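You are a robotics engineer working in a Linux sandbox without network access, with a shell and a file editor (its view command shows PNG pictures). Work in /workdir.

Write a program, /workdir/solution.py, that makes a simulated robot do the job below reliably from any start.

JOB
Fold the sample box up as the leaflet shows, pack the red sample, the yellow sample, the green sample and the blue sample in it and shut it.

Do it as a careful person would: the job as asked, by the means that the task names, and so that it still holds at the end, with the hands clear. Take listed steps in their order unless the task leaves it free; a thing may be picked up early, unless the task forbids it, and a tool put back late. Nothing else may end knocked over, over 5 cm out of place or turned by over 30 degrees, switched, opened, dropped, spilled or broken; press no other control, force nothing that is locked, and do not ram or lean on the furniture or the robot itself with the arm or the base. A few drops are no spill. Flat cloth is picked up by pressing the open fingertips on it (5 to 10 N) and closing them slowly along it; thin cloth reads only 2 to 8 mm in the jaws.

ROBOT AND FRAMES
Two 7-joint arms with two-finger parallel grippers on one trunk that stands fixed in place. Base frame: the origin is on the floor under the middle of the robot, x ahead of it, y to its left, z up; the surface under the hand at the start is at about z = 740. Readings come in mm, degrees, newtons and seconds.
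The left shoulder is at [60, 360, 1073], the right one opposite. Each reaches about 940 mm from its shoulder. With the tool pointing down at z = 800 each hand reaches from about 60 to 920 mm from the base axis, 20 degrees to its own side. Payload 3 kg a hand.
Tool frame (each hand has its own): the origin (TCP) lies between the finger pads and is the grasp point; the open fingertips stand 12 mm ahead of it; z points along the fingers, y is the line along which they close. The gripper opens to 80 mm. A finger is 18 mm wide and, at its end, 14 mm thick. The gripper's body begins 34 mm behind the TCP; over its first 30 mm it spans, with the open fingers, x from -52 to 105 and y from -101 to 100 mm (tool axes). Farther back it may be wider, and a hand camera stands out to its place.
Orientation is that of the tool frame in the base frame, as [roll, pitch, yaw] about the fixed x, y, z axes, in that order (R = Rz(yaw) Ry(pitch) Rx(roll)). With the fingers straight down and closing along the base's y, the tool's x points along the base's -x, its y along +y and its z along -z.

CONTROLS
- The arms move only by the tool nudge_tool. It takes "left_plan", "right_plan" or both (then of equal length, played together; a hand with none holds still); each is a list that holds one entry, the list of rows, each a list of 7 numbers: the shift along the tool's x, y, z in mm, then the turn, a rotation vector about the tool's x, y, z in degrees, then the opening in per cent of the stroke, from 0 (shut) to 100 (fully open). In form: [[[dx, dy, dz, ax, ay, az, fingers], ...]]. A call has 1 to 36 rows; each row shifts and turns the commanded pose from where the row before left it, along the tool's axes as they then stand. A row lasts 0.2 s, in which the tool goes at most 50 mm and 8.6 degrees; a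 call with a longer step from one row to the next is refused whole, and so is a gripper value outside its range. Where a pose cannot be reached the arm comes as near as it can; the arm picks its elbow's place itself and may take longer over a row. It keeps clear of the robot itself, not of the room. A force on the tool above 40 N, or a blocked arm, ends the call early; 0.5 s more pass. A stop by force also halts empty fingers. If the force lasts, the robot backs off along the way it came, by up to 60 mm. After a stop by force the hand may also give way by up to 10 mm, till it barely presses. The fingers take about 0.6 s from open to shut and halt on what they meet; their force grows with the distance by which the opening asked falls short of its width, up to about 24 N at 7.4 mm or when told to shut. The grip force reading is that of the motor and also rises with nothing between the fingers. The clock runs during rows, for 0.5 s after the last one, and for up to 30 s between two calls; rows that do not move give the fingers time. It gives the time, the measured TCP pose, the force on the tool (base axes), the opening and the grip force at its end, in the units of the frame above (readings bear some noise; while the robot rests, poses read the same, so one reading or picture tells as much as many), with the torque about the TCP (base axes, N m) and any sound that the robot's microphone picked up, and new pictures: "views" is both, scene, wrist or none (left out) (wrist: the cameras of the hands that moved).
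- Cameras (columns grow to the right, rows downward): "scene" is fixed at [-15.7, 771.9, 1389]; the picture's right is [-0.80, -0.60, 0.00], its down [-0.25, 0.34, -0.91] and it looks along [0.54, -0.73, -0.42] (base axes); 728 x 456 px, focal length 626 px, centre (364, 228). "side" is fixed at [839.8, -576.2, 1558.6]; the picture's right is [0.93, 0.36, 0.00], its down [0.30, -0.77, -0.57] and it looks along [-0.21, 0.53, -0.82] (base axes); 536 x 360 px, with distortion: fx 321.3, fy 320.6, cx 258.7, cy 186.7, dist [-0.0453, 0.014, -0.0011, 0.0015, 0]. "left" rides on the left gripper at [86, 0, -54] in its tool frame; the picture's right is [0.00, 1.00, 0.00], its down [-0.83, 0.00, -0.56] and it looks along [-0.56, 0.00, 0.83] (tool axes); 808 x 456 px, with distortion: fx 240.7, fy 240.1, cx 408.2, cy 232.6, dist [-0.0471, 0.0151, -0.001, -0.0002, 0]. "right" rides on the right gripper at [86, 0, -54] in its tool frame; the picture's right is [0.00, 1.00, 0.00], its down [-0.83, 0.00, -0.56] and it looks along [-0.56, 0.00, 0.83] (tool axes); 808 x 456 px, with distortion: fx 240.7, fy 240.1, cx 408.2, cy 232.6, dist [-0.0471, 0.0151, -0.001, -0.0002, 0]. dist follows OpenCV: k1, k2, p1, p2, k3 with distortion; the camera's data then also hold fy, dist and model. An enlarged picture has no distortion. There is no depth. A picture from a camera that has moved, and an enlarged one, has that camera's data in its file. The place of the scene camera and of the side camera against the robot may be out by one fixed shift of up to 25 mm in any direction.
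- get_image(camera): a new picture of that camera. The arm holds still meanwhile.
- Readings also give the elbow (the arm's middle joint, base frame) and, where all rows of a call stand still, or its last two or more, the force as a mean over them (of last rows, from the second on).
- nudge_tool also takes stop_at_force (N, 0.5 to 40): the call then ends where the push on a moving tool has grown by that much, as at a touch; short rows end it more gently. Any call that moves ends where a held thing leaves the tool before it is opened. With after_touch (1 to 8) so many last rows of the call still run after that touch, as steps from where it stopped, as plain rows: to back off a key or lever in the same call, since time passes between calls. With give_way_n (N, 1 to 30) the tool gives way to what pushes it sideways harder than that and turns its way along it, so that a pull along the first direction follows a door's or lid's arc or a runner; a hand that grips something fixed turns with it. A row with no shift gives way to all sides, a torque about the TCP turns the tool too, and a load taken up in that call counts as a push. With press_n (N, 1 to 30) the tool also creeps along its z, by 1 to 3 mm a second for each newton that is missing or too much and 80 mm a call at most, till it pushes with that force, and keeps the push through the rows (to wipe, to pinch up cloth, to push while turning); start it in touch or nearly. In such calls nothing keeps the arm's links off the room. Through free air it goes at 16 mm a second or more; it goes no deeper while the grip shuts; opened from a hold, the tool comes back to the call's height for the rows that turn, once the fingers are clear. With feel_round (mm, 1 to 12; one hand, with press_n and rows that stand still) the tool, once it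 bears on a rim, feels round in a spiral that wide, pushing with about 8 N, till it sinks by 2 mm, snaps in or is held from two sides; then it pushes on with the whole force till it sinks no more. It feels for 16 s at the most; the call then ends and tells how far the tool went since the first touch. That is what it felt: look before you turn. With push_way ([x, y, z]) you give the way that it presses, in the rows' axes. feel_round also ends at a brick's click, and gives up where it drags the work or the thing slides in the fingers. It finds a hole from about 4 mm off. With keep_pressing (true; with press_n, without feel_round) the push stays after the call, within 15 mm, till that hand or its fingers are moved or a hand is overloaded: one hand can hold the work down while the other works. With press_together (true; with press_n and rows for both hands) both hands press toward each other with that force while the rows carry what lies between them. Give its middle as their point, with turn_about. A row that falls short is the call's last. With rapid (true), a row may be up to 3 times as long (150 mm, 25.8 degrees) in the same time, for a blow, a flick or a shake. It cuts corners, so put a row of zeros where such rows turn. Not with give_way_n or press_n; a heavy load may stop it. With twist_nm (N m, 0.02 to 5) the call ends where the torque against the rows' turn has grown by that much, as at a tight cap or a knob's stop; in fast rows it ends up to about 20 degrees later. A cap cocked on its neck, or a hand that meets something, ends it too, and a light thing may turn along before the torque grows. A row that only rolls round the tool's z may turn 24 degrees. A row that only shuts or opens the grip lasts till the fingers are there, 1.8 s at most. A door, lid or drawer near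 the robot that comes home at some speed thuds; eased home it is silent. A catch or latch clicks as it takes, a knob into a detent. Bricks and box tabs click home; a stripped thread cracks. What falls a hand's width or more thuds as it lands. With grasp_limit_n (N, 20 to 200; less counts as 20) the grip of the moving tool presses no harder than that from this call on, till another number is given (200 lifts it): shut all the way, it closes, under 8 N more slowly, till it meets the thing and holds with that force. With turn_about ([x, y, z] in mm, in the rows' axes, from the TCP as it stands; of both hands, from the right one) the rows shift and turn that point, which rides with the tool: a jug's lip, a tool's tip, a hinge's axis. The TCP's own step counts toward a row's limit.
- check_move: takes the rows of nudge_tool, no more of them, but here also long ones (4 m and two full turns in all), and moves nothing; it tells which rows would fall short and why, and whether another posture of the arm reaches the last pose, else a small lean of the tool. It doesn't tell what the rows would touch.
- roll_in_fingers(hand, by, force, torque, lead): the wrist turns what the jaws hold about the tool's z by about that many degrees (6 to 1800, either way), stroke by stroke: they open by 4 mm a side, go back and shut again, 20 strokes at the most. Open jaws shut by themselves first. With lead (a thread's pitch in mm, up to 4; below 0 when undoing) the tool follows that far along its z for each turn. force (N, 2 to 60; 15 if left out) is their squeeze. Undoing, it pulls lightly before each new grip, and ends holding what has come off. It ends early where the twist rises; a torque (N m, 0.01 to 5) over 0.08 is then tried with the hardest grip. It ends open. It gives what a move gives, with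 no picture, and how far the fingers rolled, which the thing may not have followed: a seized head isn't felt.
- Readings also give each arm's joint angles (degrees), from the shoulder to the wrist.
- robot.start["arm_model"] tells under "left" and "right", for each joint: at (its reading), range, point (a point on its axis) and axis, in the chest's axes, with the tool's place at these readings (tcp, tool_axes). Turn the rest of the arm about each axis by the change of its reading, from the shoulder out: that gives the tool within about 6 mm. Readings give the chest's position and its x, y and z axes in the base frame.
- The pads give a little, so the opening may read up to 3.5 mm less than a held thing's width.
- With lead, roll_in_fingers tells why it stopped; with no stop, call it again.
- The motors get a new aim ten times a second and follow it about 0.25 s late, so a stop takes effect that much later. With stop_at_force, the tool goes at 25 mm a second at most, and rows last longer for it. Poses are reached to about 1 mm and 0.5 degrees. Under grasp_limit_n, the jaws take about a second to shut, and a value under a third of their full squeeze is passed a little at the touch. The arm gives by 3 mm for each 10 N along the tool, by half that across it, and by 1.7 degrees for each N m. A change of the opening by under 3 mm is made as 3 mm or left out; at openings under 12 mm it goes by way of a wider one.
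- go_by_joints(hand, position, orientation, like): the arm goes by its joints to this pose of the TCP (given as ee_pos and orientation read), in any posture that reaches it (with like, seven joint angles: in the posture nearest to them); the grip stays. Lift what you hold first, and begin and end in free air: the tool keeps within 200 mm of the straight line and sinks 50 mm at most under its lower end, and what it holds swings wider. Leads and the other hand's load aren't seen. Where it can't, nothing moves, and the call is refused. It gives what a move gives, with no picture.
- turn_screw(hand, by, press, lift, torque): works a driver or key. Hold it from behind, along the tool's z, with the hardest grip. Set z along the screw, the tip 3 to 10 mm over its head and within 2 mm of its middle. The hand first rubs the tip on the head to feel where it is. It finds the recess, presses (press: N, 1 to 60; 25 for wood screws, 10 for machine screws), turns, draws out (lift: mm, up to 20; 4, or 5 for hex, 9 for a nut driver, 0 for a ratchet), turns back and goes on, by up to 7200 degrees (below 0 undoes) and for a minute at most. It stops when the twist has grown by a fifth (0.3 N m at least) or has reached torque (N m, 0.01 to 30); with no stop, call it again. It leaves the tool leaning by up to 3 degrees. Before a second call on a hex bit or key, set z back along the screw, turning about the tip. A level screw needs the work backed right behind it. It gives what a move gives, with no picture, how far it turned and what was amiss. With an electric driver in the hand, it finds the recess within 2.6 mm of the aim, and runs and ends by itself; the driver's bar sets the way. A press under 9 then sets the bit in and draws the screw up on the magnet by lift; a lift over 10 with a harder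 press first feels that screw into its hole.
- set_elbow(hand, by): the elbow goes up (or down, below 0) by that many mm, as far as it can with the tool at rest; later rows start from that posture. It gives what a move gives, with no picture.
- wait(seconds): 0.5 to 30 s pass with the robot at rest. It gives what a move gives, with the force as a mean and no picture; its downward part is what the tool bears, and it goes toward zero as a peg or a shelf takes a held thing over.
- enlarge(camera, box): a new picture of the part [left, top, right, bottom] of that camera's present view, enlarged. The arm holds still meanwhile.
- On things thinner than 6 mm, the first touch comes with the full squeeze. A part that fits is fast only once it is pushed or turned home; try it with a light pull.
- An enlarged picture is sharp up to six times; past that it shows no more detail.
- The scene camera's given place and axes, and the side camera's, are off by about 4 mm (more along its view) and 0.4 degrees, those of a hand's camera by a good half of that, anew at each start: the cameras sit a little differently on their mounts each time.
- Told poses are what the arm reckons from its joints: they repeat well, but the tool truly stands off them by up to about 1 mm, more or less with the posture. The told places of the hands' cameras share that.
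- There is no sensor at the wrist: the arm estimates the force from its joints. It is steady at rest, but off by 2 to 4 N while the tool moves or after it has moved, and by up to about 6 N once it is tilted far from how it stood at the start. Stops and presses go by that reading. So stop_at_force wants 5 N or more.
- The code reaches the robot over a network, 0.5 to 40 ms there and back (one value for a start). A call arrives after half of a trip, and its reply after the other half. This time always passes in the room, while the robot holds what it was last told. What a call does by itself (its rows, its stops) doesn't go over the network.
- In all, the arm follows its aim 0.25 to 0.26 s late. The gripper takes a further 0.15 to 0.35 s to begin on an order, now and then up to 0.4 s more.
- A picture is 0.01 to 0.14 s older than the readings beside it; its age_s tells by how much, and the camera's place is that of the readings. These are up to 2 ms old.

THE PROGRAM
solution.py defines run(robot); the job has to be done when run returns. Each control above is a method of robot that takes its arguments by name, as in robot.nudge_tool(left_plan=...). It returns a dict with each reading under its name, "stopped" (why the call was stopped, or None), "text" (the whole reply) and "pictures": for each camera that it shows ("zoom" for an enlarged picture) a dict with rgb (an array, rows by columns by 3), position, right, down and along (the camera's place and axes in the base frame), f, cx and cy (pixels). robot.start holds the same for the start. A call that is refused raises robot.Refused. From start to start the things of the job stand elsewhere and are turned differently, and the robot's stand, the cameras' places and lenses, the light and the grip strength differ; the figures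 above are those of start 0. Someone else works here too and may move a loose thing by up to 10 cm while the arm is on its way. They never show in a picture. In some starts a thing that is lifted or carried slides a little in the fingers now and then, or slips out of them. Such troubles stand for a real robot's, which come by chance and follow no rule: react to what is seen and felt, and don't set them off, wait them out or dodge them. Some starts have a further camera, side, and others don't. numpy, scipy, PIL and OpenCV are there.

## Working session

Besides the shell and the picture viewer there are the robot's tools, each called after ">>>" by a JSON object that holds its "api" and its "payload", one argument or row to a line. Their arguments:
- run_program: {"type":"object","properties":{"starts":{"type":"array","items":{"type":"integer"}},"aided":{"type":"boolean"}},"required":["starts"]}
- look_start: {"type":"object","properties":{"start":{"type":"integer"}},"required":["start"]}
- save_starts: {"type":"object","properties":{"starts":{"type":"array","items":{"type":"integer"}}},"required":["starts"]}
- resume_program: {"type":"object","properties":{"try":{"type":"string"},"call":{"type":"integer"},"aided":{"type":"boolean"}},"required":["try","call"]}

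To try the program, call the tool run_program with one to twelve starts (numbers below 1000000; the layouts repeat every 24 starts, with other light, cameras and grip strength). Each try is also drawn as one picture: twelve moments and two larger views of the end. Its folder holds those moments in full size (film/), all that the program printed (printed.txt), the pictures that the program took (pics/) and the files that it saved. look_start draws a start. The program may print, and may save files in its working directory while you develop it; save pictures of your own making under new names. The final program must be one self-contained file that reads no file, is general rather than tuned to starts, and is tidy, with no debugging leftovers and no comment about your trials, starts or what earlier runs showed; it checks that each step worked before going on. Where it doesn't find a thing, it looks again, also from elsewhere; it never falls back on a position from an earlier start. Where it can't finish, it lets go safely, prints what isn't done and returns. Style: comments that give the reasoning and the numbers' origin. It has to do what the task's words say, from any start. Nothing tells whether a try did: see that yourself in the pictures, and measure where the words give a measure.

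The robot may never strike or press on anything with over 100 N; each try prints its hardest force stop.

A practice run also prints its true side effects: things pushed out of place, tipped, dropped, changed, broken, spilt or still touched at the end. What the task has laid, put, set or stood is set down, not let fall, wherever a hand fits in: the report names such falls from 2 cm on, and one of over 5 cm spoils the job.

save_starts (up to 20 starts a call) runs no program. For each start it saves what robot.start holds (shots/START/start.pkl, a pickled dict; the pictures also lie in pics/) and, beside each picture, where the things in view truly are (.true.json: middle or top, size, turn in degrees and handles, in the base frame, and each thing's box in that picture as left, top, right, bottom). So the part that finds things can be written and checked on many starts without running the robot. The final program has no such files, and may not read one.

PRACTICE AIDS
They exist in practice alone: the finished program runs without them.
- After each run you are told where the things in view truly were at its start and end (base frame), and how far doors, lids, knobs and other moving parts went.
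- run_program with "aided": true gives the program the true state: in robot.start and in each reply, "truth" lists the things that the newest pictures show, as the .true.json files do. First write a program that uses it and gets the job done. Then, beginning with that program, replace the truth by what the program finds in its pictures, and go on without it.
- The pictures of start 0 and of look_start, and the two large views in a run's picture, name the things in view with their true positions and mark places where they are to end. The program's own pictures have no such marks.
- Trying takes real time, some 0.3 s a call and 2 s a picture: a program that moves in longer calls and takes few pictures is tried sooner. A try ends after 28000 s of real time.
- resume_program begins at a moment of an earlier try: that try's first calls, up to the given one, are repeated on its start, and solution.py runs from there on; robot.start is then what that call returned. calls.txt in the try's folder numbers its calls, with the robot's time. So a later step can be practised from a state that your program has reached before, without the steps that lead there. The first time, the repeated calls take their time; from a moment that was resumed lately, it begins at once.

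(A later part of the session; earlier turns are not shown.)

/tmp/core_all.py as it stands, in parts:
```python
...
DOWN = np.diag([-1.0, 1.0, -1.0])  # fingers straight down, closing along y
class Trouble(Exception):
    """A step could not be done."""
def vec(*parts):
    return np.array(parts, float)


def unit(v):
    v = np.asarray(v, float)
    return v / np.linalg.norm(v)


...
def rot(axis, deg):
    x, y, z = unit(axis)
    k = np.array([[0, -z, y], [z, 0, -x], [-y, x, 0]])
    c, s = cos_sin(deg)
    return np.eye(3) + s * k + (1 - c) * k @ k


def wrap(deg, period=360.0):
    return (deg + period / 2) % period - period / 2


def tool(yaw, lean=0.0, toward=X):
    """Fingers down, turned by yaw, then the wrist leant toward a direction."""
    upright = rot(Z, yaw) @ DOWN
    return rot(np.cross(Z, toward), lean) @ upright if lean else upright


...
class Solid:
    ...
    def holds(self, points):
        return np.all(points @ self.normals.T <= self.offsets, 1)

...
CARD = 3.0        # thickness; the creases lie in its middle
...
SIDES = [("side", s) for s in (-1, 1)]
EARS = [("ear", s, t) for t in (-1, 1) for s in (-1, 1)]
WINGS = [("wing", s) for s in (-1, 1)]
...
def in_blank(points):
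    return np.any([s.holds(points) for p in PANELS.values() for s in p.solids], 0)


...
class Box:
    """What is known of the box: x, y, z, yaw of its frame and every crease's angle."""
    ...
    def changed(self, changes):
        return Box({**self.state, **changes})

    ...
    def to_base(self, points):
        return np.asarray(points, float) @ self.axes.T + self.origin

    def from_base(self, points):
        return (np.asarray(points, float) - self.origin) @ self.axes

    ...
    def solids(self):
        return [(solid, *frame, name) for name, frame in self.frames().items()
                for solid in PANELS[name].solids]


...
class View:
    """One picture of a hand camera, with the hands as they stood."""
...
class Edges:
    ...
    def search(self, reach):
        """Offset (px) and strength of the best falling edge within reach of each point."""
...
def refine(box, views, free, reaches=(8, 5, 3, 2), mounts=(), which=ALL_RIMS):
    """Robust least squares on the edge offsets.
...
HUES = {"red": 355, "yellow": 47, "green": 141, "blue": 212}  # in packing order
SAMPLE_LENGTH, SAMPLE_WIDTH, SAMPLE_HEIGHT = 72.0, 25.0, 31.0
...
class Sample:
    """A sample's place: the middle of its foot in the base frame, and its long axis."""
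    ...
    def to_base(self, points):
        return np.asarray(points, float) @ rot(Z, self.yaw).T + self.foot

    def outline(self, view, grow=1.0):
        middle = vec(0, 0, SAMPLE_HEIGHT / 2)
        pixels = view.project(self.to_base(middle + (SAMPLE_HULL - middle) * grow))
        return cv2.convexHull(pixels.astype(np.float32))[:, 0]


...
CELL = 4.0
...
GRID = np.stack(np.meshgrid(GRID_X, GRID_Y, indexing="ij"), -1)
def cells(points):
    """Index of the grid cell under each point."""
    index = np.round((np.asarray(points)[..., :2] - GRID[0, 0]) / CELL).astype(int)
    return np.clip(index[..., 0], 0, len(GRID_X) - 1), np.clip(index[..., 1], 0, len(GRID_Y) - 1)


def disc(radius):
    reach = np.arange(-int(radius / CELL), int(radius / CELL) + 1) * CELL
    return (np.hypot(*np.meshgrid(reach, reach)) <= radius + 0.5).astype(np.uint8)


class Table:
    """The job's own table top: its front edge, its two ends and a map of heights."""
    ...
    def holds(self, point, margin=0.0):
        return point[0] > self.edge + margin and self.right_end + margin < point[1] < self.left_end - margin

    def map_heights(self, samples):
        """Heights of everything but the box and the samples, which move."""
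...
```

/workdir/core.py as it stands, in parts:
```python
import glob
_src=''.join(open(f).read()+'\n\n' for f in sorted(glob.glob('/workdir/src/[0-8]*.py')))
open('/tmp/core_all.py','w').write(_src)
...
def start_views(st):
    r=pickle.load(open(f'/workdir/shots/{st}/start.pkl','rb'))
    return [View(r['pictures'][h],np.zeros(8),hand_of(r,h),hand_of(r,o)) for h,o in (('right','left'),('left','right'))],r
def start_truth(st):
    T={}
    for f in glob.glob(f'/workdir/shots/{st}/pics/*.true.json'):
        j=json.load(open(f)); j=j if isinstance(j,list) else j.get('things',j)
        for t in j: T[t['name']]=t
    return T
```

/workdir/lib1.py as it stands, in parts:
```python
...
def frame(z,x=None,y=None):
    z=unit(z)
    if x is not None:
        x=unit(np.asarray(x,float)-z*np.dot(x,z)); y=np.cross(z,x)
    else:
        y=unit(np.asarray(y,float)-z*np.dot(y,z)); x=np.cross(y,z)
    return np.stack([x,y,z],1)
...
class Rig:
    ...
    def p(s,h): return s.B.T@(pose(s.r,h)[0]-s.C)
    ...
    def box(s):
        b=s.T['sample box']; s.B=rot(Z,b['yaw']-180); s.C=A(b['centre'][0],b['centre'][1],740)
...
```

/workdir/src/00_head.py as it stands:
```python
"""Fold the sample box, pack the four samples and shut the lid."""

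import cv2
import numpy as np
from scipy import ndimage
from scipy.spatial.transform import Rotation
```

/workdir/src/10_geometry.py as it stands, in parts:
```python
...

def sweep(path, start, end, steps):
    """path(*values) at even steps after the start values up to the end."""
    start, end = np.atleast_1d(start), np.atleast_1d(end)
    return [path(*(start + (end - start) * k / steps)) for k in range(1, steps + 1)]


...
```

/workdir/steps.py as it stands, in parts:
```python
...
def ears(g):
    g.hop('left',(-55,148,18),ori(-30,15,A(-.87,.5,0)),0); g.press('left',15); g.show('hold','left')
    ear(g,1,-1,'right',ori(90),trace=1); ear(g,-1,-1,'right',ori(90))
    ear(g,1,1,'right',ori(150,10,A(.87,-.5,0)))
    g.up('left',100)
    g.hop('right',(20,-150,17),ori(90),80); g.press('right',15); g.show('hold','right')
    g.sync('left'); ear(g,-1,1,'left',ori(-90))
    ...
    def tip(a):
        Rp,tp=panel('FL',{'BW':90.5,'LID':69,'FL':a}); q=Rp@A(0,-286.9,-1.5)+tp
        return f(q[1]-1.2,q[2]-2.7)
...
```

```bash
cd /workdir
cat > src/60_rig.py <<'E'
# ---------------------------------------------------------------------------
# Moving the arms
#
# A waypoint is (position, axes, opening in mm) in the box frame; None keeps a part
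# as it is. The two arms reckon their places up to 3 mm apart, so the right arm sets
# the frame and the left one gets an offset.
# ---------------------------------------------------------------------------

HANDS = ("left", "right")
OTHER = {"left": "right", "right": "left"}
SHOULDER = {"left": vec(60, 360, 1073), "right": vec(60, -360, 1073)}
YAW_MIDDLE = {"left": -88, "right": 68}  # the last joint turns 165 degrees either way of this
TIP = 12.0          # fingertips ahead of the TCP
FINGER = 13.2       # a fingertip's thickness
FINGER_HALF = 8.75  # half its width
STIFFNESS = 2.3     # N for each mm that the aim lies under a surface
STAY = (None, None, None)


class Slipped(Trouble):
    """What the hand carried has left it."""


def lean_and_yaw(hand, axes):
    """Split an orientation into a lean (rotation vector) and a yaw within the wrist's range."""
    back = -axes[:, 2]
    across = np.cross(Z, back)
    size = np.linalg.norm(across)
    lean = across / size * np.arctan2(size, back[2]) if size > 1e-9 else np.zeros(3)
    upright = Rotation.from_rotvec(-lean).as_matrix() @ axes @ DOWN
    yaw = np.degrees(np.arctan2(upright[1, 0], upright[0, 0]))
    return lean, YAW_MIDDLE[hand] + wrap(yaw - YAW_MIDDLE[hand])


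def rows_needed(hand, start, end, step, turn):
    (lean0, yaw0), (lean1, yaw1) = lean_and_yaw(hand, start[1]), lean_and_yaw(hand, end[1])
    angle = np.degrees(np.linalg.norm(lean1 - lean0)) + abs(yaw1 - yaw0)
    return int(max(1, np.ceil(np.linalg.norm(end[0] - start[0]) / step), np.ceil(angle / turn)))


def between(hand, start, end, count):
    """Poses from start to end; the yaw goes the way that stays within the wrist's range."""
    (lean0, yaw0), (lean1, yaw1) = lean_and_yaw(hand, start[1]), lean_and_yaw(hand, end[1])
    return [(start[0] + (end[0] - start[0]) * f,
             Rotation.from_rotvec(lean0 + (lean1 - lean0) * f).as_matrix() @ tool(yaw0 + (yaw1 - yaw0) * f),
             end[2]) for f in np.arange(1, count + 1) / count]


def as_rows(start, poses):
    return [[float(n) for n in (*(a[1].T @ (b[0] - a[0])),
                                *Rotation.from_matrix(a[1].T @ b[1]).as_rotvec(degrees=True), b[2] / 0.8)]
            for a, b in zip([start] + poses, poses)]


def tip_drop(axes):
    """From the TCP to the lowest line of the fingertips, for a hand that leans edgewise."""
    return axes @ vec(-7.5 * np.clip(axes[2, 0] * 50, -1, 1), 0, TIP)


class Rig:
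    def __init__(self, robot):
        self.robot = robot
        self.reading = robot.start
        self.box = Box({})
        self.mount = {hand: np.zeros(8) for hand in HANDS}
        self.sink = {hand: 0.0 for hand in HANDS}  # how much too high each arm reckons itself
        self.aim = {hand: (*self.told(hand), float(np.clip(self.width(hand), 0, 80))) for hand in HANDS}
        self.clicks = 0

    # -- readings --

    def note(self, reply):
        if "left_ee_pos" in reply:
            self.reading = reply
        self.clicks += sum(line.count("click") for line in reply["text"].splitlines()
                           if line.startswith("heard"))
        return reply

    def told(self, hand):
        return (vec(*self.reading[hand + "_ee_pos"]),
                Rotation.from_euler("xyz", self.reading[hand + "_orientation"], degrees=True).as_matrix())

    def offset(self, hand):
        return vec(*self.mount[hand][6:], -self.sink[hand])

    def at(self, hand):
        """The measured TCP in the box frame."""
        return self.box.from_base(self.told(hand)[0] + self.offset(hand))

    def aimed(self, hand):
        """The commanded waypoint."""
        position, axes, opening = self.aim[hand]
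        return self.box.from_base(position + self.offset(hand)), self.box.axes.T @ axes, opening

    def width(self, hand):
        return self.reading[hand + "_width"]

    def force(self, hand):
        return self.box.axes.T @ vec(*self.reading[hand + "_ft_force"])

    def local(self, position, axes, opening=None):
        """A waypoint from a pose in the base frame."""
        return self.box.from_base(position), self.box.axes.T @ axes, opening

    def view(self, hand):
        picture = self.note(self.robot.get_image(camera=hand))["pictures"][hand]
        own, other = ((self.told(h)[0] + self.offset(h), self.told(h)[1], self.width(h))
                      for h in (hand, OTHER[hand]))
        return View(picture, self.mount[hand], own, other)

    def wait(self, seconds):
        self.note(self.robot.wait(seconds=seconds))

    # -- motion --

    def sync(self, hand):
        """Count further rows from where the hand really is, which cancels its lag."""
        self.aim[hand] = (*self.told(hand), self.aim[hand][2])

    def resolve(self, hand, waypoint, last):
        position, axes, opening = waypoint
        return (last[0] if position is None else self.box.to_base(position) - self.offset(hand),
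                last[1] if axes is None else self.box.axes @ axes,
                last[2] if opening is None else float(opening))

    def paths(self, routes, step, turn):
        """One pose for each row; hands that move together reach their waypoints together."""
        paths = {hand: [self.aim[hand]] for hand in routes}
        for waypoints in zip(*routes.values()):
            ends = {h: self.resolve(h, w, paths[h][-1]) for h, w in zip(routes, waypoints)}
            count = max(rows_needed(h, paths[h][-1], ends[h], step, turn) for h in routes)
            for hand in routes:
                paths[hand] += between(hand, paths[hand][-1], ends[hand], count)
        return {hand: path[1:] for hand, path in paths.items()}

    def go_both(self, routes, step=40, turn=8, hold=0, carrying=False, **options):
        """Move through waypoints at step mm a row, then stand for hold rows.

        Returns whether a touch asked for with stop_at_force has ended the move.
        """
        paths = {h: path + path[-1:] * hold for h, path in self.paths(routes, step, turn).items()}
        resumed = 0
        while all(paths.values()):
            plans = {h + "_plan": [as_rows(self.aim[h], path[:36])] for h, path in paths.items()}
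            reply = self.note(self.robot.nudge_tool(**plans, **options))
            stopped, done = reply["stopped"], 36
            fell_short = "short by" in reply["text"]
            for hand, path in paths.items():
                self.aim[hand] = path[:36][-1]
                position, axes = self.told(hand)
                off = np.linalg.norm(position - self.aim[hand][0])
                twisted = np.degrees(Rotation.from_matrix(axes.T @ self.aim[hand][1]).magnitude())
                if stopped or fell_short or "press_n" in options:
                    self.sync(hand)
                if fell_short and not stopped and (off > 12 or twisted > 4):
                    raise Trouble(f"the {hand} hand cannot reach its place")
            if stopped and "left the tool" in stopped:
                if carrying:
                    raise Slipped(stopped)
                # Card that slides off a finger is reported like a lost load: carry on.
                resumed += 1
                row = re.search(r"row (\d+)", stopped)
                done = int(row.group(1)) - 1 if row else 0
                if resumed > 8:
                    raise Trouble(stopped)
            elif stopped and "stop_at_force" in options:
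                return True
            elif stopped:
                raise Trouble(stopped)
            paths = {hand: path[done:] for hand, path in paths.items()}
        return False

    def go(self, hand, *waypoints, **options):
        return self.go_both({hand: waypoints}, **options)

    def shift(self, hand, by, **options):
        return self.go(hand, (self.aimed(hand)[0] + by, None, None), **options)

    def grip(self, hand, opening, **options):
        self.go(hand, (None, None, opening), hold=3, **options)

    def rise(self, hand, height, **options):
        """Straight up, so that no finger drags over the card."""
        self.shift(hand, max(0.0, height - self.aimed(hand)[0][2]) * Z, **options)

    def hover(self, hand, waypoint, height, **options):
        """Up, then across to stand over a waypoint."""
        here, (position, axes, opening) = self.aimed(hand)[0], waypoint
        height = max(height, position[2])
        self.go(hand, (vec(*here[:2], max(height, here[2])), None, None),
                (vec(*position[:2], height), axes, opening), **options)

    def descend(self, hand, waypoint, slow=15, **options):
        """Down onto a waypoint; a quick move overshoots by 2 mm, so the end is slow."""
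        position, axes, opening = waypoint
        above = min(self.aimed(hand)[0][2], position[2] + slow)
        self.go(hand, (vec(*position[:2], above), axes, opening), step=25, **options)
        self.sync(hand)
        self.go(hand, waypoint, step=5, **options)

    def hop(self, hand, waypoint, height=110, **options):
        self.hover(hand, waypoint, height, **options)
        self.descend(hand, waypoint, **options)

    def hold_down(self, hand, u, v, axes, opening=80, newtons=22, top=CARD, height=110):
        """Pin the card with the fingertips, and stay so: the arm is a spring.

        Returns how much higher than expected the surface is.
        """
        touch = vec(u, v, top) - tip_drop(axes)
        self.hop(hand, (touch + 2 * Z, axes, opening), height)
        self.go(hand, (touch - newtons / STIFFNESS * Z, None, None), step=3, hold=1)
        error = self.at(hand)[2] - touch[2]
        if abs(error) > 4:
            raise Trouble(f"the {hand} hand does not find the card where it should be")
        return error

    def way(self, hand, direction):
        return [float(n) for n in self.aimed(hand)[1].T @ unit(direction)]
E
sed -i 's/^import cv2$/import re\n\nimport cv2/' src/00_head.py
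cat > src/65_plan.py <<'E'
# ---------------------------------------------------------------------------
# Planning how a sample is taken and where it is put
# ---------------------------------------------------------------------------

# Two rows of two. The 19 mm between the rows take a finger opened by 3 mm, and the
# rows keep clear of the inner wall (v = 64) and of the back ears.
SLOTS = {"red": (40, -23), "yellow": (40, 21), "green": (-40, -23), "blue": (-40, 21)}


class Grasp:
    """A tool pose in the sample's frame."""

    def __init__(self, endwise, flipped, pitch):
        yaw = 90 * endwise + 180 * flipped
        self.axes = tool(yaw, pitch, rot(Z, yaw) @ X)
        # The walls are straight up to 20 mm; an end is solid only at the arch above them.
        self.point = vec(0, 0, 24 if endwise else 20)
        self.size = SAMPLE_LENGTH if endwise else SAMPLE_WIDTH
        self.openings = (80,) if endwise else (50, 38)
        # Only a side grip with the palm nearly level fits into the box.
        self.packs = not endwise and abs(pitch) <= 10
        self.cost = abs(pitch) / 10 + 6 * endwise

    def pose(self, sample):
        return sample.to_base(self.point), rot(Z, sample.yaw) @ self.axes


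GRASPS = sorted((Grasp(endwise, flipped, pitch) for endwise in (0, 1) for flipped in (0, 1)
                 for pitch in (0, 10, -10, 20, -20, 30, -30, 40, -40)), key=lambda grasp: grasp.cost)


def lattice(*ranges):
    return np.stack(np.meshgrid(*ranges), -1).reshape(-1, len(ranges))


HAND_POINTS = np.vstack([
    lattice(np.linspace(-24, 24, 5), np.linspace(-100, 100, 21), [-34]),             # palm
    lattice([-32, 32], np.linspace(-102, 102, 9), [-55, -95]),                       # body
    lattice([-52], [-17, 0, 17], [-46, -80]),                                        # its plug
    lattice([74, 97], [-15, 0, 15], [-47]), lattice([112], [-15, 0, 15], [-68]),     # camera
    [(48 * c, 48 * s, z) for c, s in map(cos_sin, range(0, 360, 45)) for z in (-120, -170, -230)]])
BALL = 62 * np.array([(c * r, s * r, z) for c, s in map(cos_sin, range(0, 360, 45))
                      for r, z in ((1, 0), (0.7, -0.7))])


def finger_points(opening):
    """The outer faces of the fingers, which flare from 18 mm above the tip."""
    profile = [(1, TIP), (7, TIP), (FINGER, TIP), (19, -14), (25, -22)]
    return np.array([(x, s * (opening / 2 + y), z) for y, z in profile for s in (-1, 1) for x in (-9, 0, 9)])


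def wrist_centre(hand, position, axes):
    """From the arm model: 207 mm behind the TCP and 88 mm aside, toward the shoulder."""
    flange = position - 207 * axes[:, 2]
    toward = SHOULDER[hand] + 200 * Z - flange
    return flange + 88 * unit(toward - axes[:, 2] * (toward @ axes[:, 2]))


def within_reach(hand, position, axes):
    """The stretched arm holds the wrist 715 mm from the shoulder; keep 15 mm in hand."""
    stretch = np.linalg.norm(wrist_centre(hand, position, axes) - SHOULDER[hand])
    bearing = np.degrees(np.arctan2(*(position - SHOULDER[hand])[1::-1]))
    last_joint = lean_and_yaw(hand, axes)[1] - YAW_MIDDLE[hand] - bearing + (-22 if hand == "left" else 22)
    return 320 < stretch < 700 and abs(last_joint) < 140


class Clearance:
    """Heights of all that a hand must miss, widened by a tight and by a roomy margin."""

    def __init__(self, table, box, samples):
        self.level = table.level
        loose = np.zeros(GRID.shape[:2], np.float32)
        for solid, axes, origin, _ in box.solids():
            low, high = solid.outline.min(0), solid.outline.max(0)
            points = lattice(np.arange(low[0], high[0] + 1, 3), np.arange(low[1], high[1] + 1, 3), [0])
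            points = points[solid.holds(points)] @ axes.T + origin
            np.maximum.at(loose, cells(points), points[:, 2] + CARD / 2 - self.level)
        for sample in samples:
            points = sample.to_base(lattice(np.linspace(-35, 35, 25), np.linspace(-11, 11, 9), [SAMPLE_HEIGHT]))
            np.maximum.at(loose, cells(points), points[:, 2] - self.level)
        fixed = table.heights.astype(np.float32)
        self.tight, self.roomy = (np.maximum(cv2.dilate(loose, disc(near)), cv2.dilate(fixed, disc(far)))
                                  for near, far in ((4, 12), (12, 28)))

    def cost(self, hand, position, axes, opening):
        """0 with room to spare, 2 if tight, None if the arm cannot stand there."""
        if not within_reach(hand, position, axes):
            return None
        wrist = wrist_centre(hand, position, axes)
        forearm = wrist + 130 * unit(SHOULDER[hand] + 200 * Z - wrist)
        points = np.vstack([np.vstack([HAND_POINTS, finger_points(opening)]) @ axes.T + position,
                            wrist + BALL, forearm + BALL])
        under, height = cells(points), points[:, 2] - self.level
        if np.all(height > self.roomy[under] + 2):
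            return 0
        return 2 if np.all(height > self.tight[under] + 2) else None


def holds_on(sample, clearance, grasps=GRASPS):
    """The ways to take a sample, best first: (cost, hand, grasp, opening)."""
    ways = []
    for hand in HANDS:
        for grasp in grasps:
            costs = [(clearance.cost(hand, *grasp.pose(sample), opening), opening) for opening in grasp.openings]
            costs = [(cost + 0.5 * (opening < 50), opening) for cost, opening in costs if cost is not None]
            if costs:
                cost, opening = min(costs)
                ways.append((cost + grasp.cost, hand, grasp, opening))
    return sorted(ways, key=lambda way: way[0])


def plan_into_box(sample, slot, box, clearance):
    """Plans (hand, grasp, opening, target) that take a sample straight to its slot."""
    foot = box.to_base((*slot, CARD))
    plans = []
    for cost, hand, grasp, opening in holds_on(sample, clearance, [g for g in GRASPS if g.packs]):
        for target in (Sample(foot, box["yaw"] + turn) for turn in (0, 180)):
            if within_reach(hand, *grasp.pose(target)):
                turn = np.diff([lean_and_yaw(hand, grasp.pose(s)[1])[1] for s in (sample, target)])[0]
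                plans.append((cost + abs(turn) / 180, (hand, grasp, opening, target)))
    return [plan for _, plan in sorted(plans, key=lambda p: p[0])]


def plan_to_park(sample, table, clearance, busy):
    """Plans that set a sample down outside the busy area, best where the right hand can pack it."""
    ways = holds_on(sample, clearance)[:8]
    free = ~busy & (clearance.roomy < CARD / 2)
    upright = [grasp for grasp in GRASPS if grasp.cost == 0]
    footprint = lattice(np.linspace(-36, 36, 7), [-12, 0, 12], [0])
    spots = []
    for x, y, yaw in lattice(np.arange(table.edge + 25, table.edge + 420, 15),
                             np.arange(table.left_end - 25, table.left_end - 420, -15), range(0, 180, 30)):
        spot = Sample((x, y, table.level), yaw)
        corners = spot.to_base(footprint)
        if ways and free[cells(corners)].all() and all(table.holds(c, 12) for c in corners[[0, 2, -3, -1]]):
            again = [cost + 4 * (hand == "left") for hand in HANDS for grasp in upright
                     for cost in [clearance.cost(hand, *grasp.pose(spot), 50)] if cost is not None]
            spots.append((min(again, default=7) + np.linalg.norm(spot.foot - sample.foot) / 150, spot))
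    plans = []
    for spot_cost, spot in sorted(spots, key=lambda s: s[0]):
        for cost, hand, grasp, opening in ways:
            for target in (spot, Sample(spot.foot, spot.yaw + 180)):
                room = clearance.cost(hand, *grasp.pose(target), opening)
                if room is not None:
                    plans.append((cost + spot_cost + room, (hand, grasp, opening, target)))
        if len(plans) > 60:
            break
    return [plan for _, plan in sorted(plans, key=lambda p: p[0])]


def busy_area(start, work):
    """Cells that the blank sweeps on its way to the work place, or fingers visit there."""
    blank = lattice(np.arange(-140, 141, 3), np.arange(-290, 173, 3), [0])
    blank = blank[in_blank(blank)]
    busy = np.zeros(GRID.shape[:2], bool)
    for f in np.linspace(0, 1, 12):
        busy[cells(start.changed({k: start[k] + f * (work[k] - start[k]) for k in "xy"}).to_base(blank))] = True
        busy[cells(work.changed({"yaw": f * start["yaw"]}).to_base(blank))] = True
    u, v, _ = np.moveaxis(work.from_base(np.dstack([GRID, GRID[..., 0]])), -1, 0)
    busy |= (np.abs(u) < 260) & (v < -30)    # the sides' and wings' work
    busy |= (np.abs(u) < 140) & (v < 125)    # the ears'
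    busy |= (np.abs(u) < 12) & (v < 206)     # the inner wall's
    return ndimage.binary_dilation(busy, disc(12))


def in_the_way(sample, busy):
    return busy[cells(sample.to_base(lattice(np.linspace(-36, 36, 7), [-12, 12], [0])))].any()


def choose_work_place(table, box, samples):
    """Where to fold: square to the robot, in reach of both arms and with room all round.

    The far wing is out of reach beyond x = 620, and the left hand's holds beyond
    y = -250. The hands stand out 260 mm past the middle at the front wall and 390 mm
    at the lid. Within that, as few samples as may be should need moving.
    """
    x = np.clip(table.edge + 70, 595, 620)
    low = max(table.right_end + 390, -250)
    high = max(low, min(table.left_end - 260, -150))

    def bother(work):
        busy = busy_area(box, work)
        return sum(in_the_way(sample, busy) for sample in samples) + abs(work["y"] + 170) / 200

    return min((box.changed({"x": x, "y": y, "yaw": 0.0}) for y in np.linspace(low, high, 5)), key=bother)
E
cat > /tmp/t6.py <<'E'
import sys,pickle,time; sys.path.insert(0,'/workdir')
from core import *
ims=[]
def desc(p):
    h,g,o,t=p; return f"{h[0]}{'E' if g.size>50 else ''}{(g.cost%6)*10:.0f}/{o}"
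for st in range(24):
    V,r=start_views(st); T=start_truth(st); t=time.time()
    b=T['sample box']; box=Box(dict(x=b['centre'][0],y=b['centre'][1],z=740,yaw=wrap(b['yaw']-180)))
    for v in V: refine(box,[v],dict(x=.3,y=.3,yaw=.3),(16,10,6,4,3),mounts=[v.mount])
    tb=Table(V,box); S={k:Sample((*T[k+' sample']['centre'][:2],740),T[k+' sample']['yaw']) for k in HUES}
    tb.map_heights(S.values()); work=choose_work_place(tb,box,S.values()); busy=busy_area(box,work)
    print(st,f"y{box['y']:.0f}->{work['y']:.0f}",end=' ')
    im=cv2.applyColorMap(np.clip(tb.heights*.85,0,255).astype(np.uint8),cv2.COLORMAP_TURBO); im[tb.heights==0]=255; im[tb.own&(tb.heights==0)]=(200,220,230); im[busy&(tb.heights==0)]=(200,200,200)
    im=cv2.resize(im,None,fx=2,fy=2,interpolation=0)
    def draw(s,k,fill):
        q=((s.to_base([(-36,-12,0),(36,-12,0),(36,12,0),(-36,12,0)])[:,:2]-GRID[0,0])/CELL*2)[:,::-1].round().astype(np.int32)
        c=dict(red=(0,0,255),yellow=(0,200,200),green=(0,160,0),blue=(255,0,0))[k]
        cv2.fillConvexPoly(im,q,c) if fill else cv2.polylines(im,[q],True,c)
    for k in S: draw(S[k],k,1)
    for k in sorted(S,key=lambda k:-S[k].foot[1]):
        if in_the_way(S[k],busy):
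            P=plan_to_park(S[k],tb,Clearance(tb,box,[S[j] for j in S if j!=k]),busy)
            if P: print('park',k[0],desc(P[0]),end=' '); S[k]=P[0][3]; draw(S[k],k,0)
            else: print('PARKFAIL',k[0],end=' ')
    print('|',end=' ')
    fb=work.changed({**{k:90 for k in SIDES+EARS+WINGS},'front':90,'top':90,'inner':90,'back':43,'lid':4,'flap':73})
    none=np.zeros_like(busy); none[cells(fb.to_base(lattice(range(-115,116,2),range(-300,95,2),[0])))]=True
    for k in list(S):
        for i in range(3):
            C=Clearance(tb,fb,[S[j] for j in S if j!=k]); P=plan_into_box(S[k],SLOTS[k],fb,C)
            if P: print(k[0],desc(P[0]),end='; '); break
            P=plan_to_park(S[k],tb,C,none)
            if not P: print(k[0],'FAIL',len(holds_on(S[k],C)),end='; '); break
            print(k[0],'relay',desc(P[0]),end=' '); S[k]=P[0][3]; draw(S[k],k,0)
        del S[k]
    print(round(time.time()-t,1))
    ims.append(cv2.putText(im[100:420,150:650].copy(),str(st),(5,15),0,.5,(0,0,0)))
cv2.imwrite('v/a.png',cv2.resize(np.vstack([np.hstack(ims[i:i+4]) for i in range(0,24,4)]),None,fx=.8,fy=.8,interpolation=cv2.INTER_AREA))
E
python3 /tmp/t6.py
```

```text
0 y-165->-190 | r r0/50; y l10/50; g r10/50; b FAIL 0; 1.0
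1 y-224->-177 park g l0/38 | r r0/50; y l0/50; g r0/50; b relay rE20/80 b l0/50; 2.2
2 y-302->-228 park y l0/50 | r r0/50; y r0/50; g relay r30/38 g r0/50; b FAIL 0; 2.0
3 y-192->-180 park r l0/50 | r r0/50; y l10/50; g FAIL 0; b l0/50; 1.2
4 y-115->-86 park r l0/50 | r l0/50; y l0/50; g l10/50; b FAIL 0; 1.2
5 y-192->-138 | r relay l30/50 r r0/50; y l0/50; g relay lE30/80 g l0/50; b relay lE20/80 b l0/50; 3.4
6 y-309->-228 park b l0/50 park g r0/50 | r r0/50; y FAIL 0; g r0/50; b r0/50; 1.7
7 y-297->-228 park r l0/50 | r r0/50; y r0/50; g FAIL 0; b r10/50; 1.1
8 y-245->-190 park y l0/50 | r r0/50; y r0/50; g r10/50; b FAIL 0; 1.3
9 y-107->-86 park g l0/50 | r l0/50; y FAIL 0; g l0/50; b relay l20/50 b l0/50; 2.3
10 y-215->-207 park y l0/50 | r relay lE0/80 r r0/50; y r0/50; g relay rE30/80 g r0/50; b relay rE0/80 b l0/50; 3.3
11 y-31->-90 park y l0/38 | r l0/38; y l0/50; g FAIL 0; b relay lE30/80 b l0/50; 2.1
12 y-275->-224 park g r10/38 park r r20/50 | r relay r20/50 r r0/50; y FAIL 0; g r10/50; b r0/50; 1.9
13 y-272->-239 park r l0/50 | r r0/50; y FAIL 0; g FAIL 0; b FAIL 0; 1.4
14 y-238->-186 | r r0/50; y r0/50; g l0/50; b l0/50; 0.8
15 y-258->-192 park r l0/50 park y r10/50 | r r0/50; y r10/50; g r0/50; b relay l20/50 b r0/50; 2.1
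16 y-124->-170 park g l0/50 | r r0/38; y FAIL 0; g l0/50; b relay lE20/80 b l0/50; 2.2
17 y-108->-86 park r l0/50 park g l0/50 | r l0/50; y relay l20/50 y l0/50; g l0/50; b relay lE20/80 b l0/50; 3.1
18 y-235->-168 park r l0/50 park b l0/50 | r r0/50; y FAIL 0; g r10/50; b r0/50; 1.5
19 y-197->-142 park y l0/50 park r l0/50 | r r0/50; y l0/50; g FAIL 0; b FAIL 0; 1.6
20 y-303->-224 park g l0/50 park r l0/50 | r r0/50; y relay r20/50 y r0/50; g r0/50; b FAIL 0; 2.2
21 y-189->-138 park r l0/50 park y l0/50 | r l0/50; y l0/50; g l0/50; b l10/50; 1.4
22 y-83->-90 park g l0/50 | r l10/50; y FAIL 0; g l0/50; b l0/50; 1.2
23 y-198->-138 park b l0/50 | r FAIL 0; y r0/50; g l10/50; b l0/50; 1.3
```

View /workdir/v/a.png

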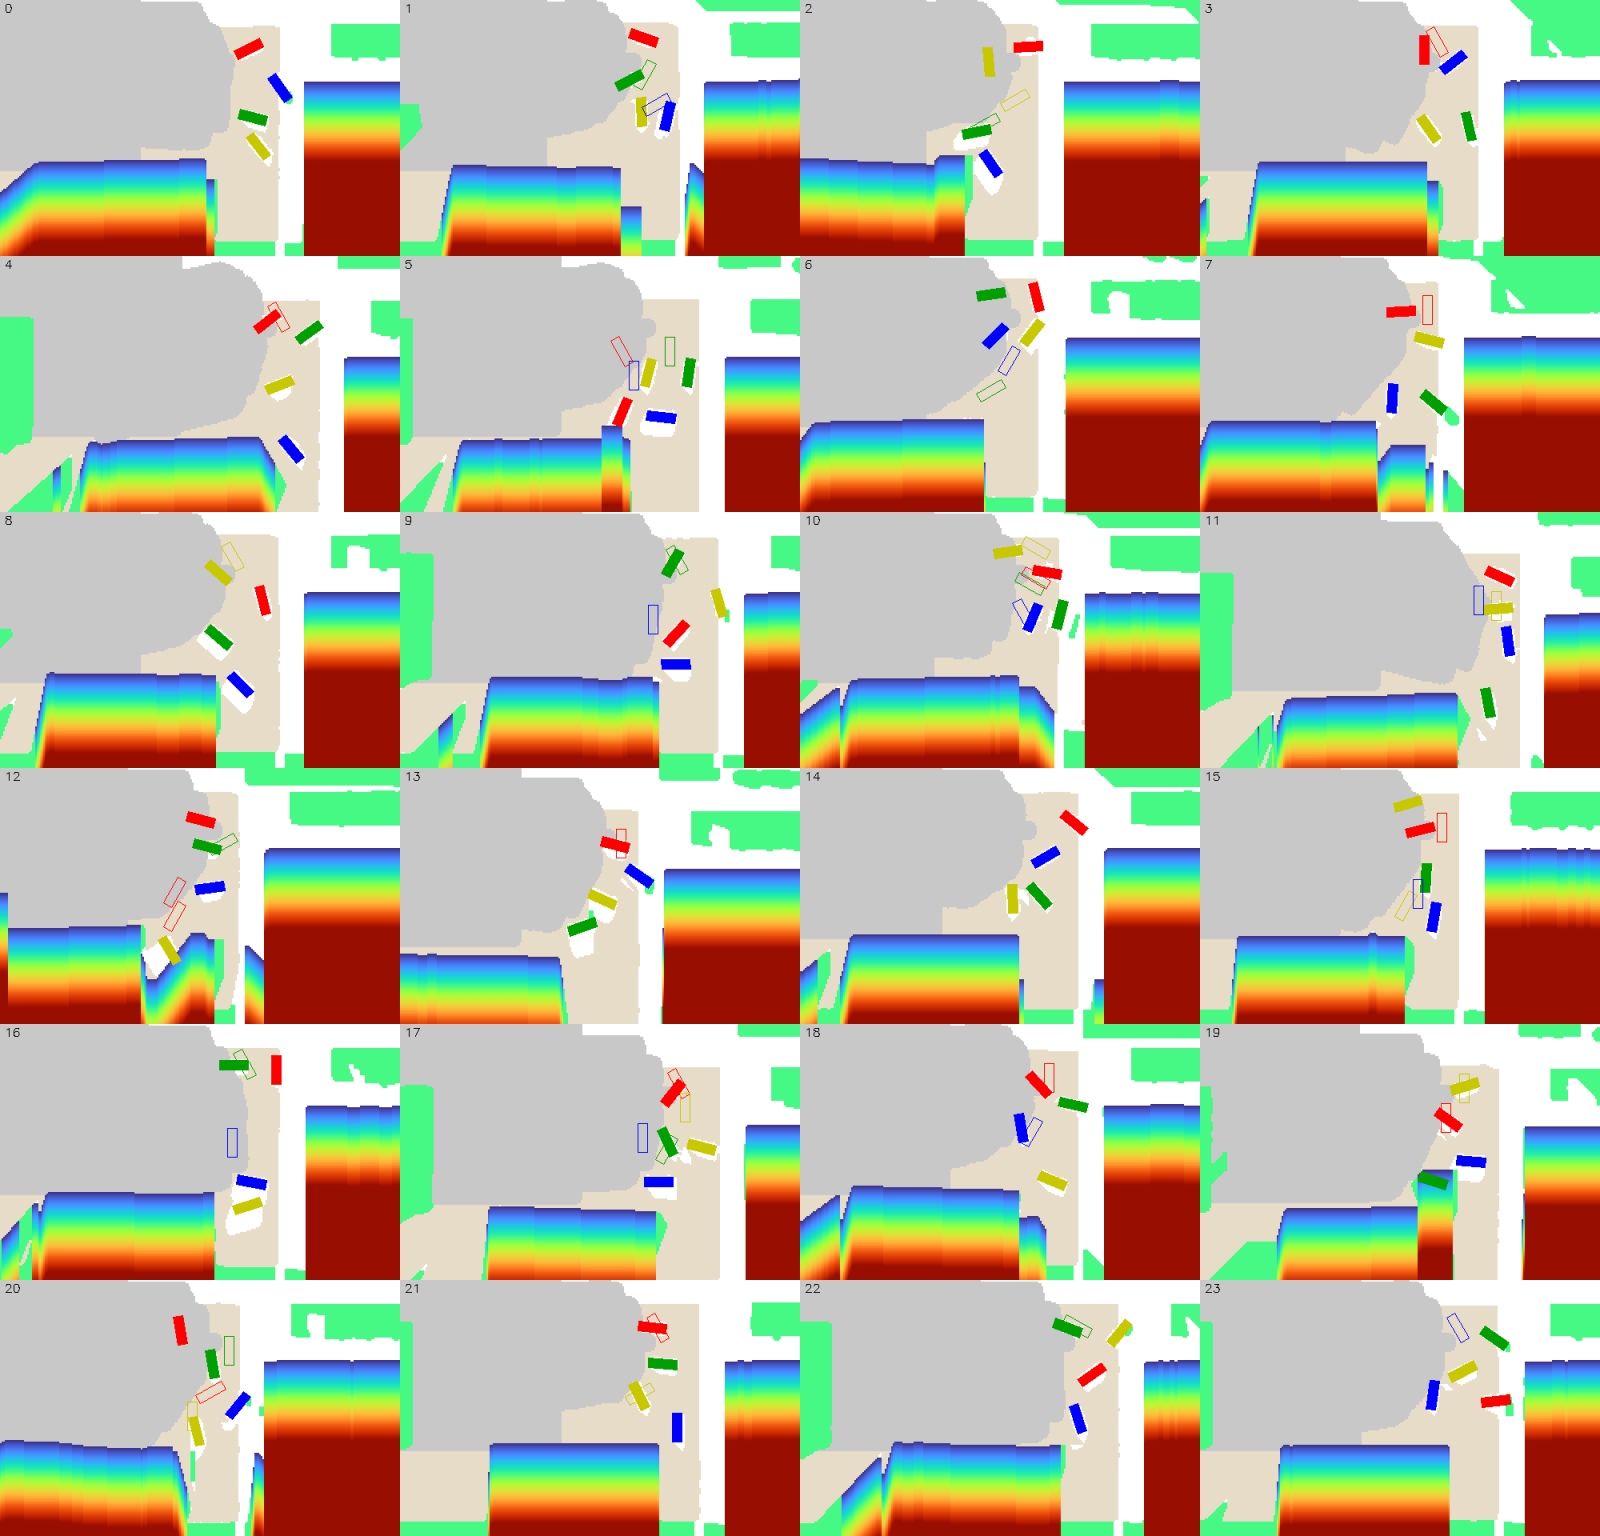

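```bash
cd /workdir && python3 - <<'E'
p='src/65_plan.py'; s=open(p).read()
a=s.index('class Grasp:'); b=s.index('def lattice')
s=s[:a]+'''class Grasp:
    """A way to take a sample, given in the sample's frame.

    The hand may lean about its closing line (pitch) or a little across it (roll), grip
    off the middle, or come askew, so that the closing jaws turn the sample into line.
    """

    def __init__(self, endwise, flipped, pitch, roll, offset, askew):
        yaw = 90 * endwise + 180 * flipped
        self.axes = rot(Z, yaw) @ rot(Y, pitch) @ rot(X, roll) @ DOWN
        # The walls are straight up to 20 mm; an end is solid only at the arch above them.
        self.point = vec(offset, 0, 24 if endwise else 20)
        self.askew = askew
        self.size = SAMPLE_LENGTH if endwise else SAMPLE_WIDTH
        self.openings = (80,) if endwise else (60,) if askew else (50, 38)
        # Only a plain grip with the palm nearly level fits into the box.
        self.packs = not (endwise or roll or offset or askew) and abs(pitch) <= 10
        self.cost = abs(pitch) / 10 + abs(roll) / 5 + abs(offset) / 20 + abs(askew) / 10 + 6 * endwise

    def held(self, sample):
        """The tool's pose with the sample in its jaws."""
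        return sample.to_base(self.point), rot(Z, sample.yaw) @ self.axes

    def before(self, sample):
        position, axes = self.held(sample)
        return position, rot(Z, self.askew) @ axes

    def palm_is_clear(self):
        palm = lattice([-24, 0, 24], [-12, 0, 12], [-34]) @ self.axes.T + self.point
        return np.all((palm[:, 2] > SAMPLE_HEIGHT + 3) | (np.abs(palm[:, 0]) > SAMPLE_LENGTH / 2 + 3))


def make_grasps():
    pitches = range(-40, 41, 10)
    ways = np.vstack([lattice([0], [0, 1], pitches, [-10, 0, 10], [-18, 0, 18], range(-40, 41, 20)),
                      lattice([1], [0, 1], pitches, [-10, 0, 10], [0], [0])])
    return sorted((g for g in (Grasp(*way) for way in ways) if g.palm_is_clear()), key=lambda g: g.cost)


GRASPS = make_grasps()


'''+s[s.index('HAND_POINTS ='):]
a=s.index('def holds_on'); b=s.index('def plan_into_box')
s=s[:a]+'''def holds_on(sample, clearance, grasps=GRASPS, enough=10):
    """The plainest ways to take a sample: (cost, hand, grasp, opening)."""
    ways = []
    for grasp in grasps:
        if len(ways) >= enough and grasp.cost > ways[enough - 1][0]:
            break
        for hand in HANDS:
            costs = [(clearance.cost(hand, *grasp.before(sample), opening), opening) for opening in grasp.openings]
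            costs = [(cost + 0.5 * (opening < 50), opening) for cost, opening in costs if cost is not None]
            if costs:
                cost, opening = min(costs)
                ways.append((cost + grasp.cost, hand, grasp, opening))
        ways.sort(key=lambda way: way[0])
    return ways[:enough]


'''+s[b:]
s=s.replace('grasp.pose(','grasp.held(').replace('holds_on(sample, clearance)[:8]','holds_on(sample, clearance)')
s=s.replace('((4, 12), (12, 28))','((4, 8), (12, 24))').replace('return 2 if np.all','return 3 if np.all').replace('0 with room to spare, 2 if','0 with room to spare, 3 if')
open(p,'w').write(s)
p='src/10_geometry.py'; s=open(p).read()
s=s.replace('''def sweep(''','''def lattice(*ranges):
    """Every combination of these values, one to a row."""
    return np.stack(np.meshgrid(*ranges), -1).reshape(-1, len(ranges))


def sweep(''')
open(p,'w').write(s)
s=open('/tmp/t6.py').read()
s=s.replace('''{'E' if g.size>50 else ''}{(g.cost%6)*10:.0f}/{o}''','''{'E' if g.size>50 else ''}{g.cost:.0f}a{g.askew}/{o}''')
s=s.replace("tb.map_heights(S.values());","tb.map_heights(S.values()); truemap(tb,st);")
s=s.replace("ims=[]\n",'''ims=[]
def truemap(tb,st):
    T=start_truth(st); L=T['leaflet']; x,y=GRID[...,0],GRID[...,1]
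    H=tb.heights.copy(); H[(y>tb.right_end+30)&((y<tb.left_end+25)|(x>tb.edge+110))]=0
    x0=L['centre'][0]-96; m=(abs(y-L['centre'][1])<212)&(x>x0); H[m]=np.minimum(15+1.4*(x-x0),290)[m]
    i=cells(vec(tb.edge+150,0))[0]; cols=np.where((GRID_Y>tb.left_end+25)&(tb.heights[i+2]>10))[0]; j=cols[0]+5; x0=GRID_X[(tb.heights[:,j]==15).argmax()]
    m=(y>=GRID_Y[cols[0]])&(x>=x0); H[m]=np.minimum(15+1.4*(x-x0),290)[m]; tb.heights=H
''')
open('/tmp/t6.py','w').write(s)
E
python3 /tmp/t6.py
```

```text
Traceback (most recent call last):
  File "/tmp/t6.py", line 17, in <module>
    tb.map_heights(S.values()); truemap(tb,st); work=choose_work_place(tb,box,S.values()); busy=busy_area(box,work)
                                ~~~~~~~^^^^^^^
  File "/tmp/t6.py", line 5, in truemap
    T=start_truth(st); L=T['leaflet']; x,y=GRID[...,0],GRID[...,1]
                         ~^^^^^^^^^^^
KeyError: 'leaflet'
```

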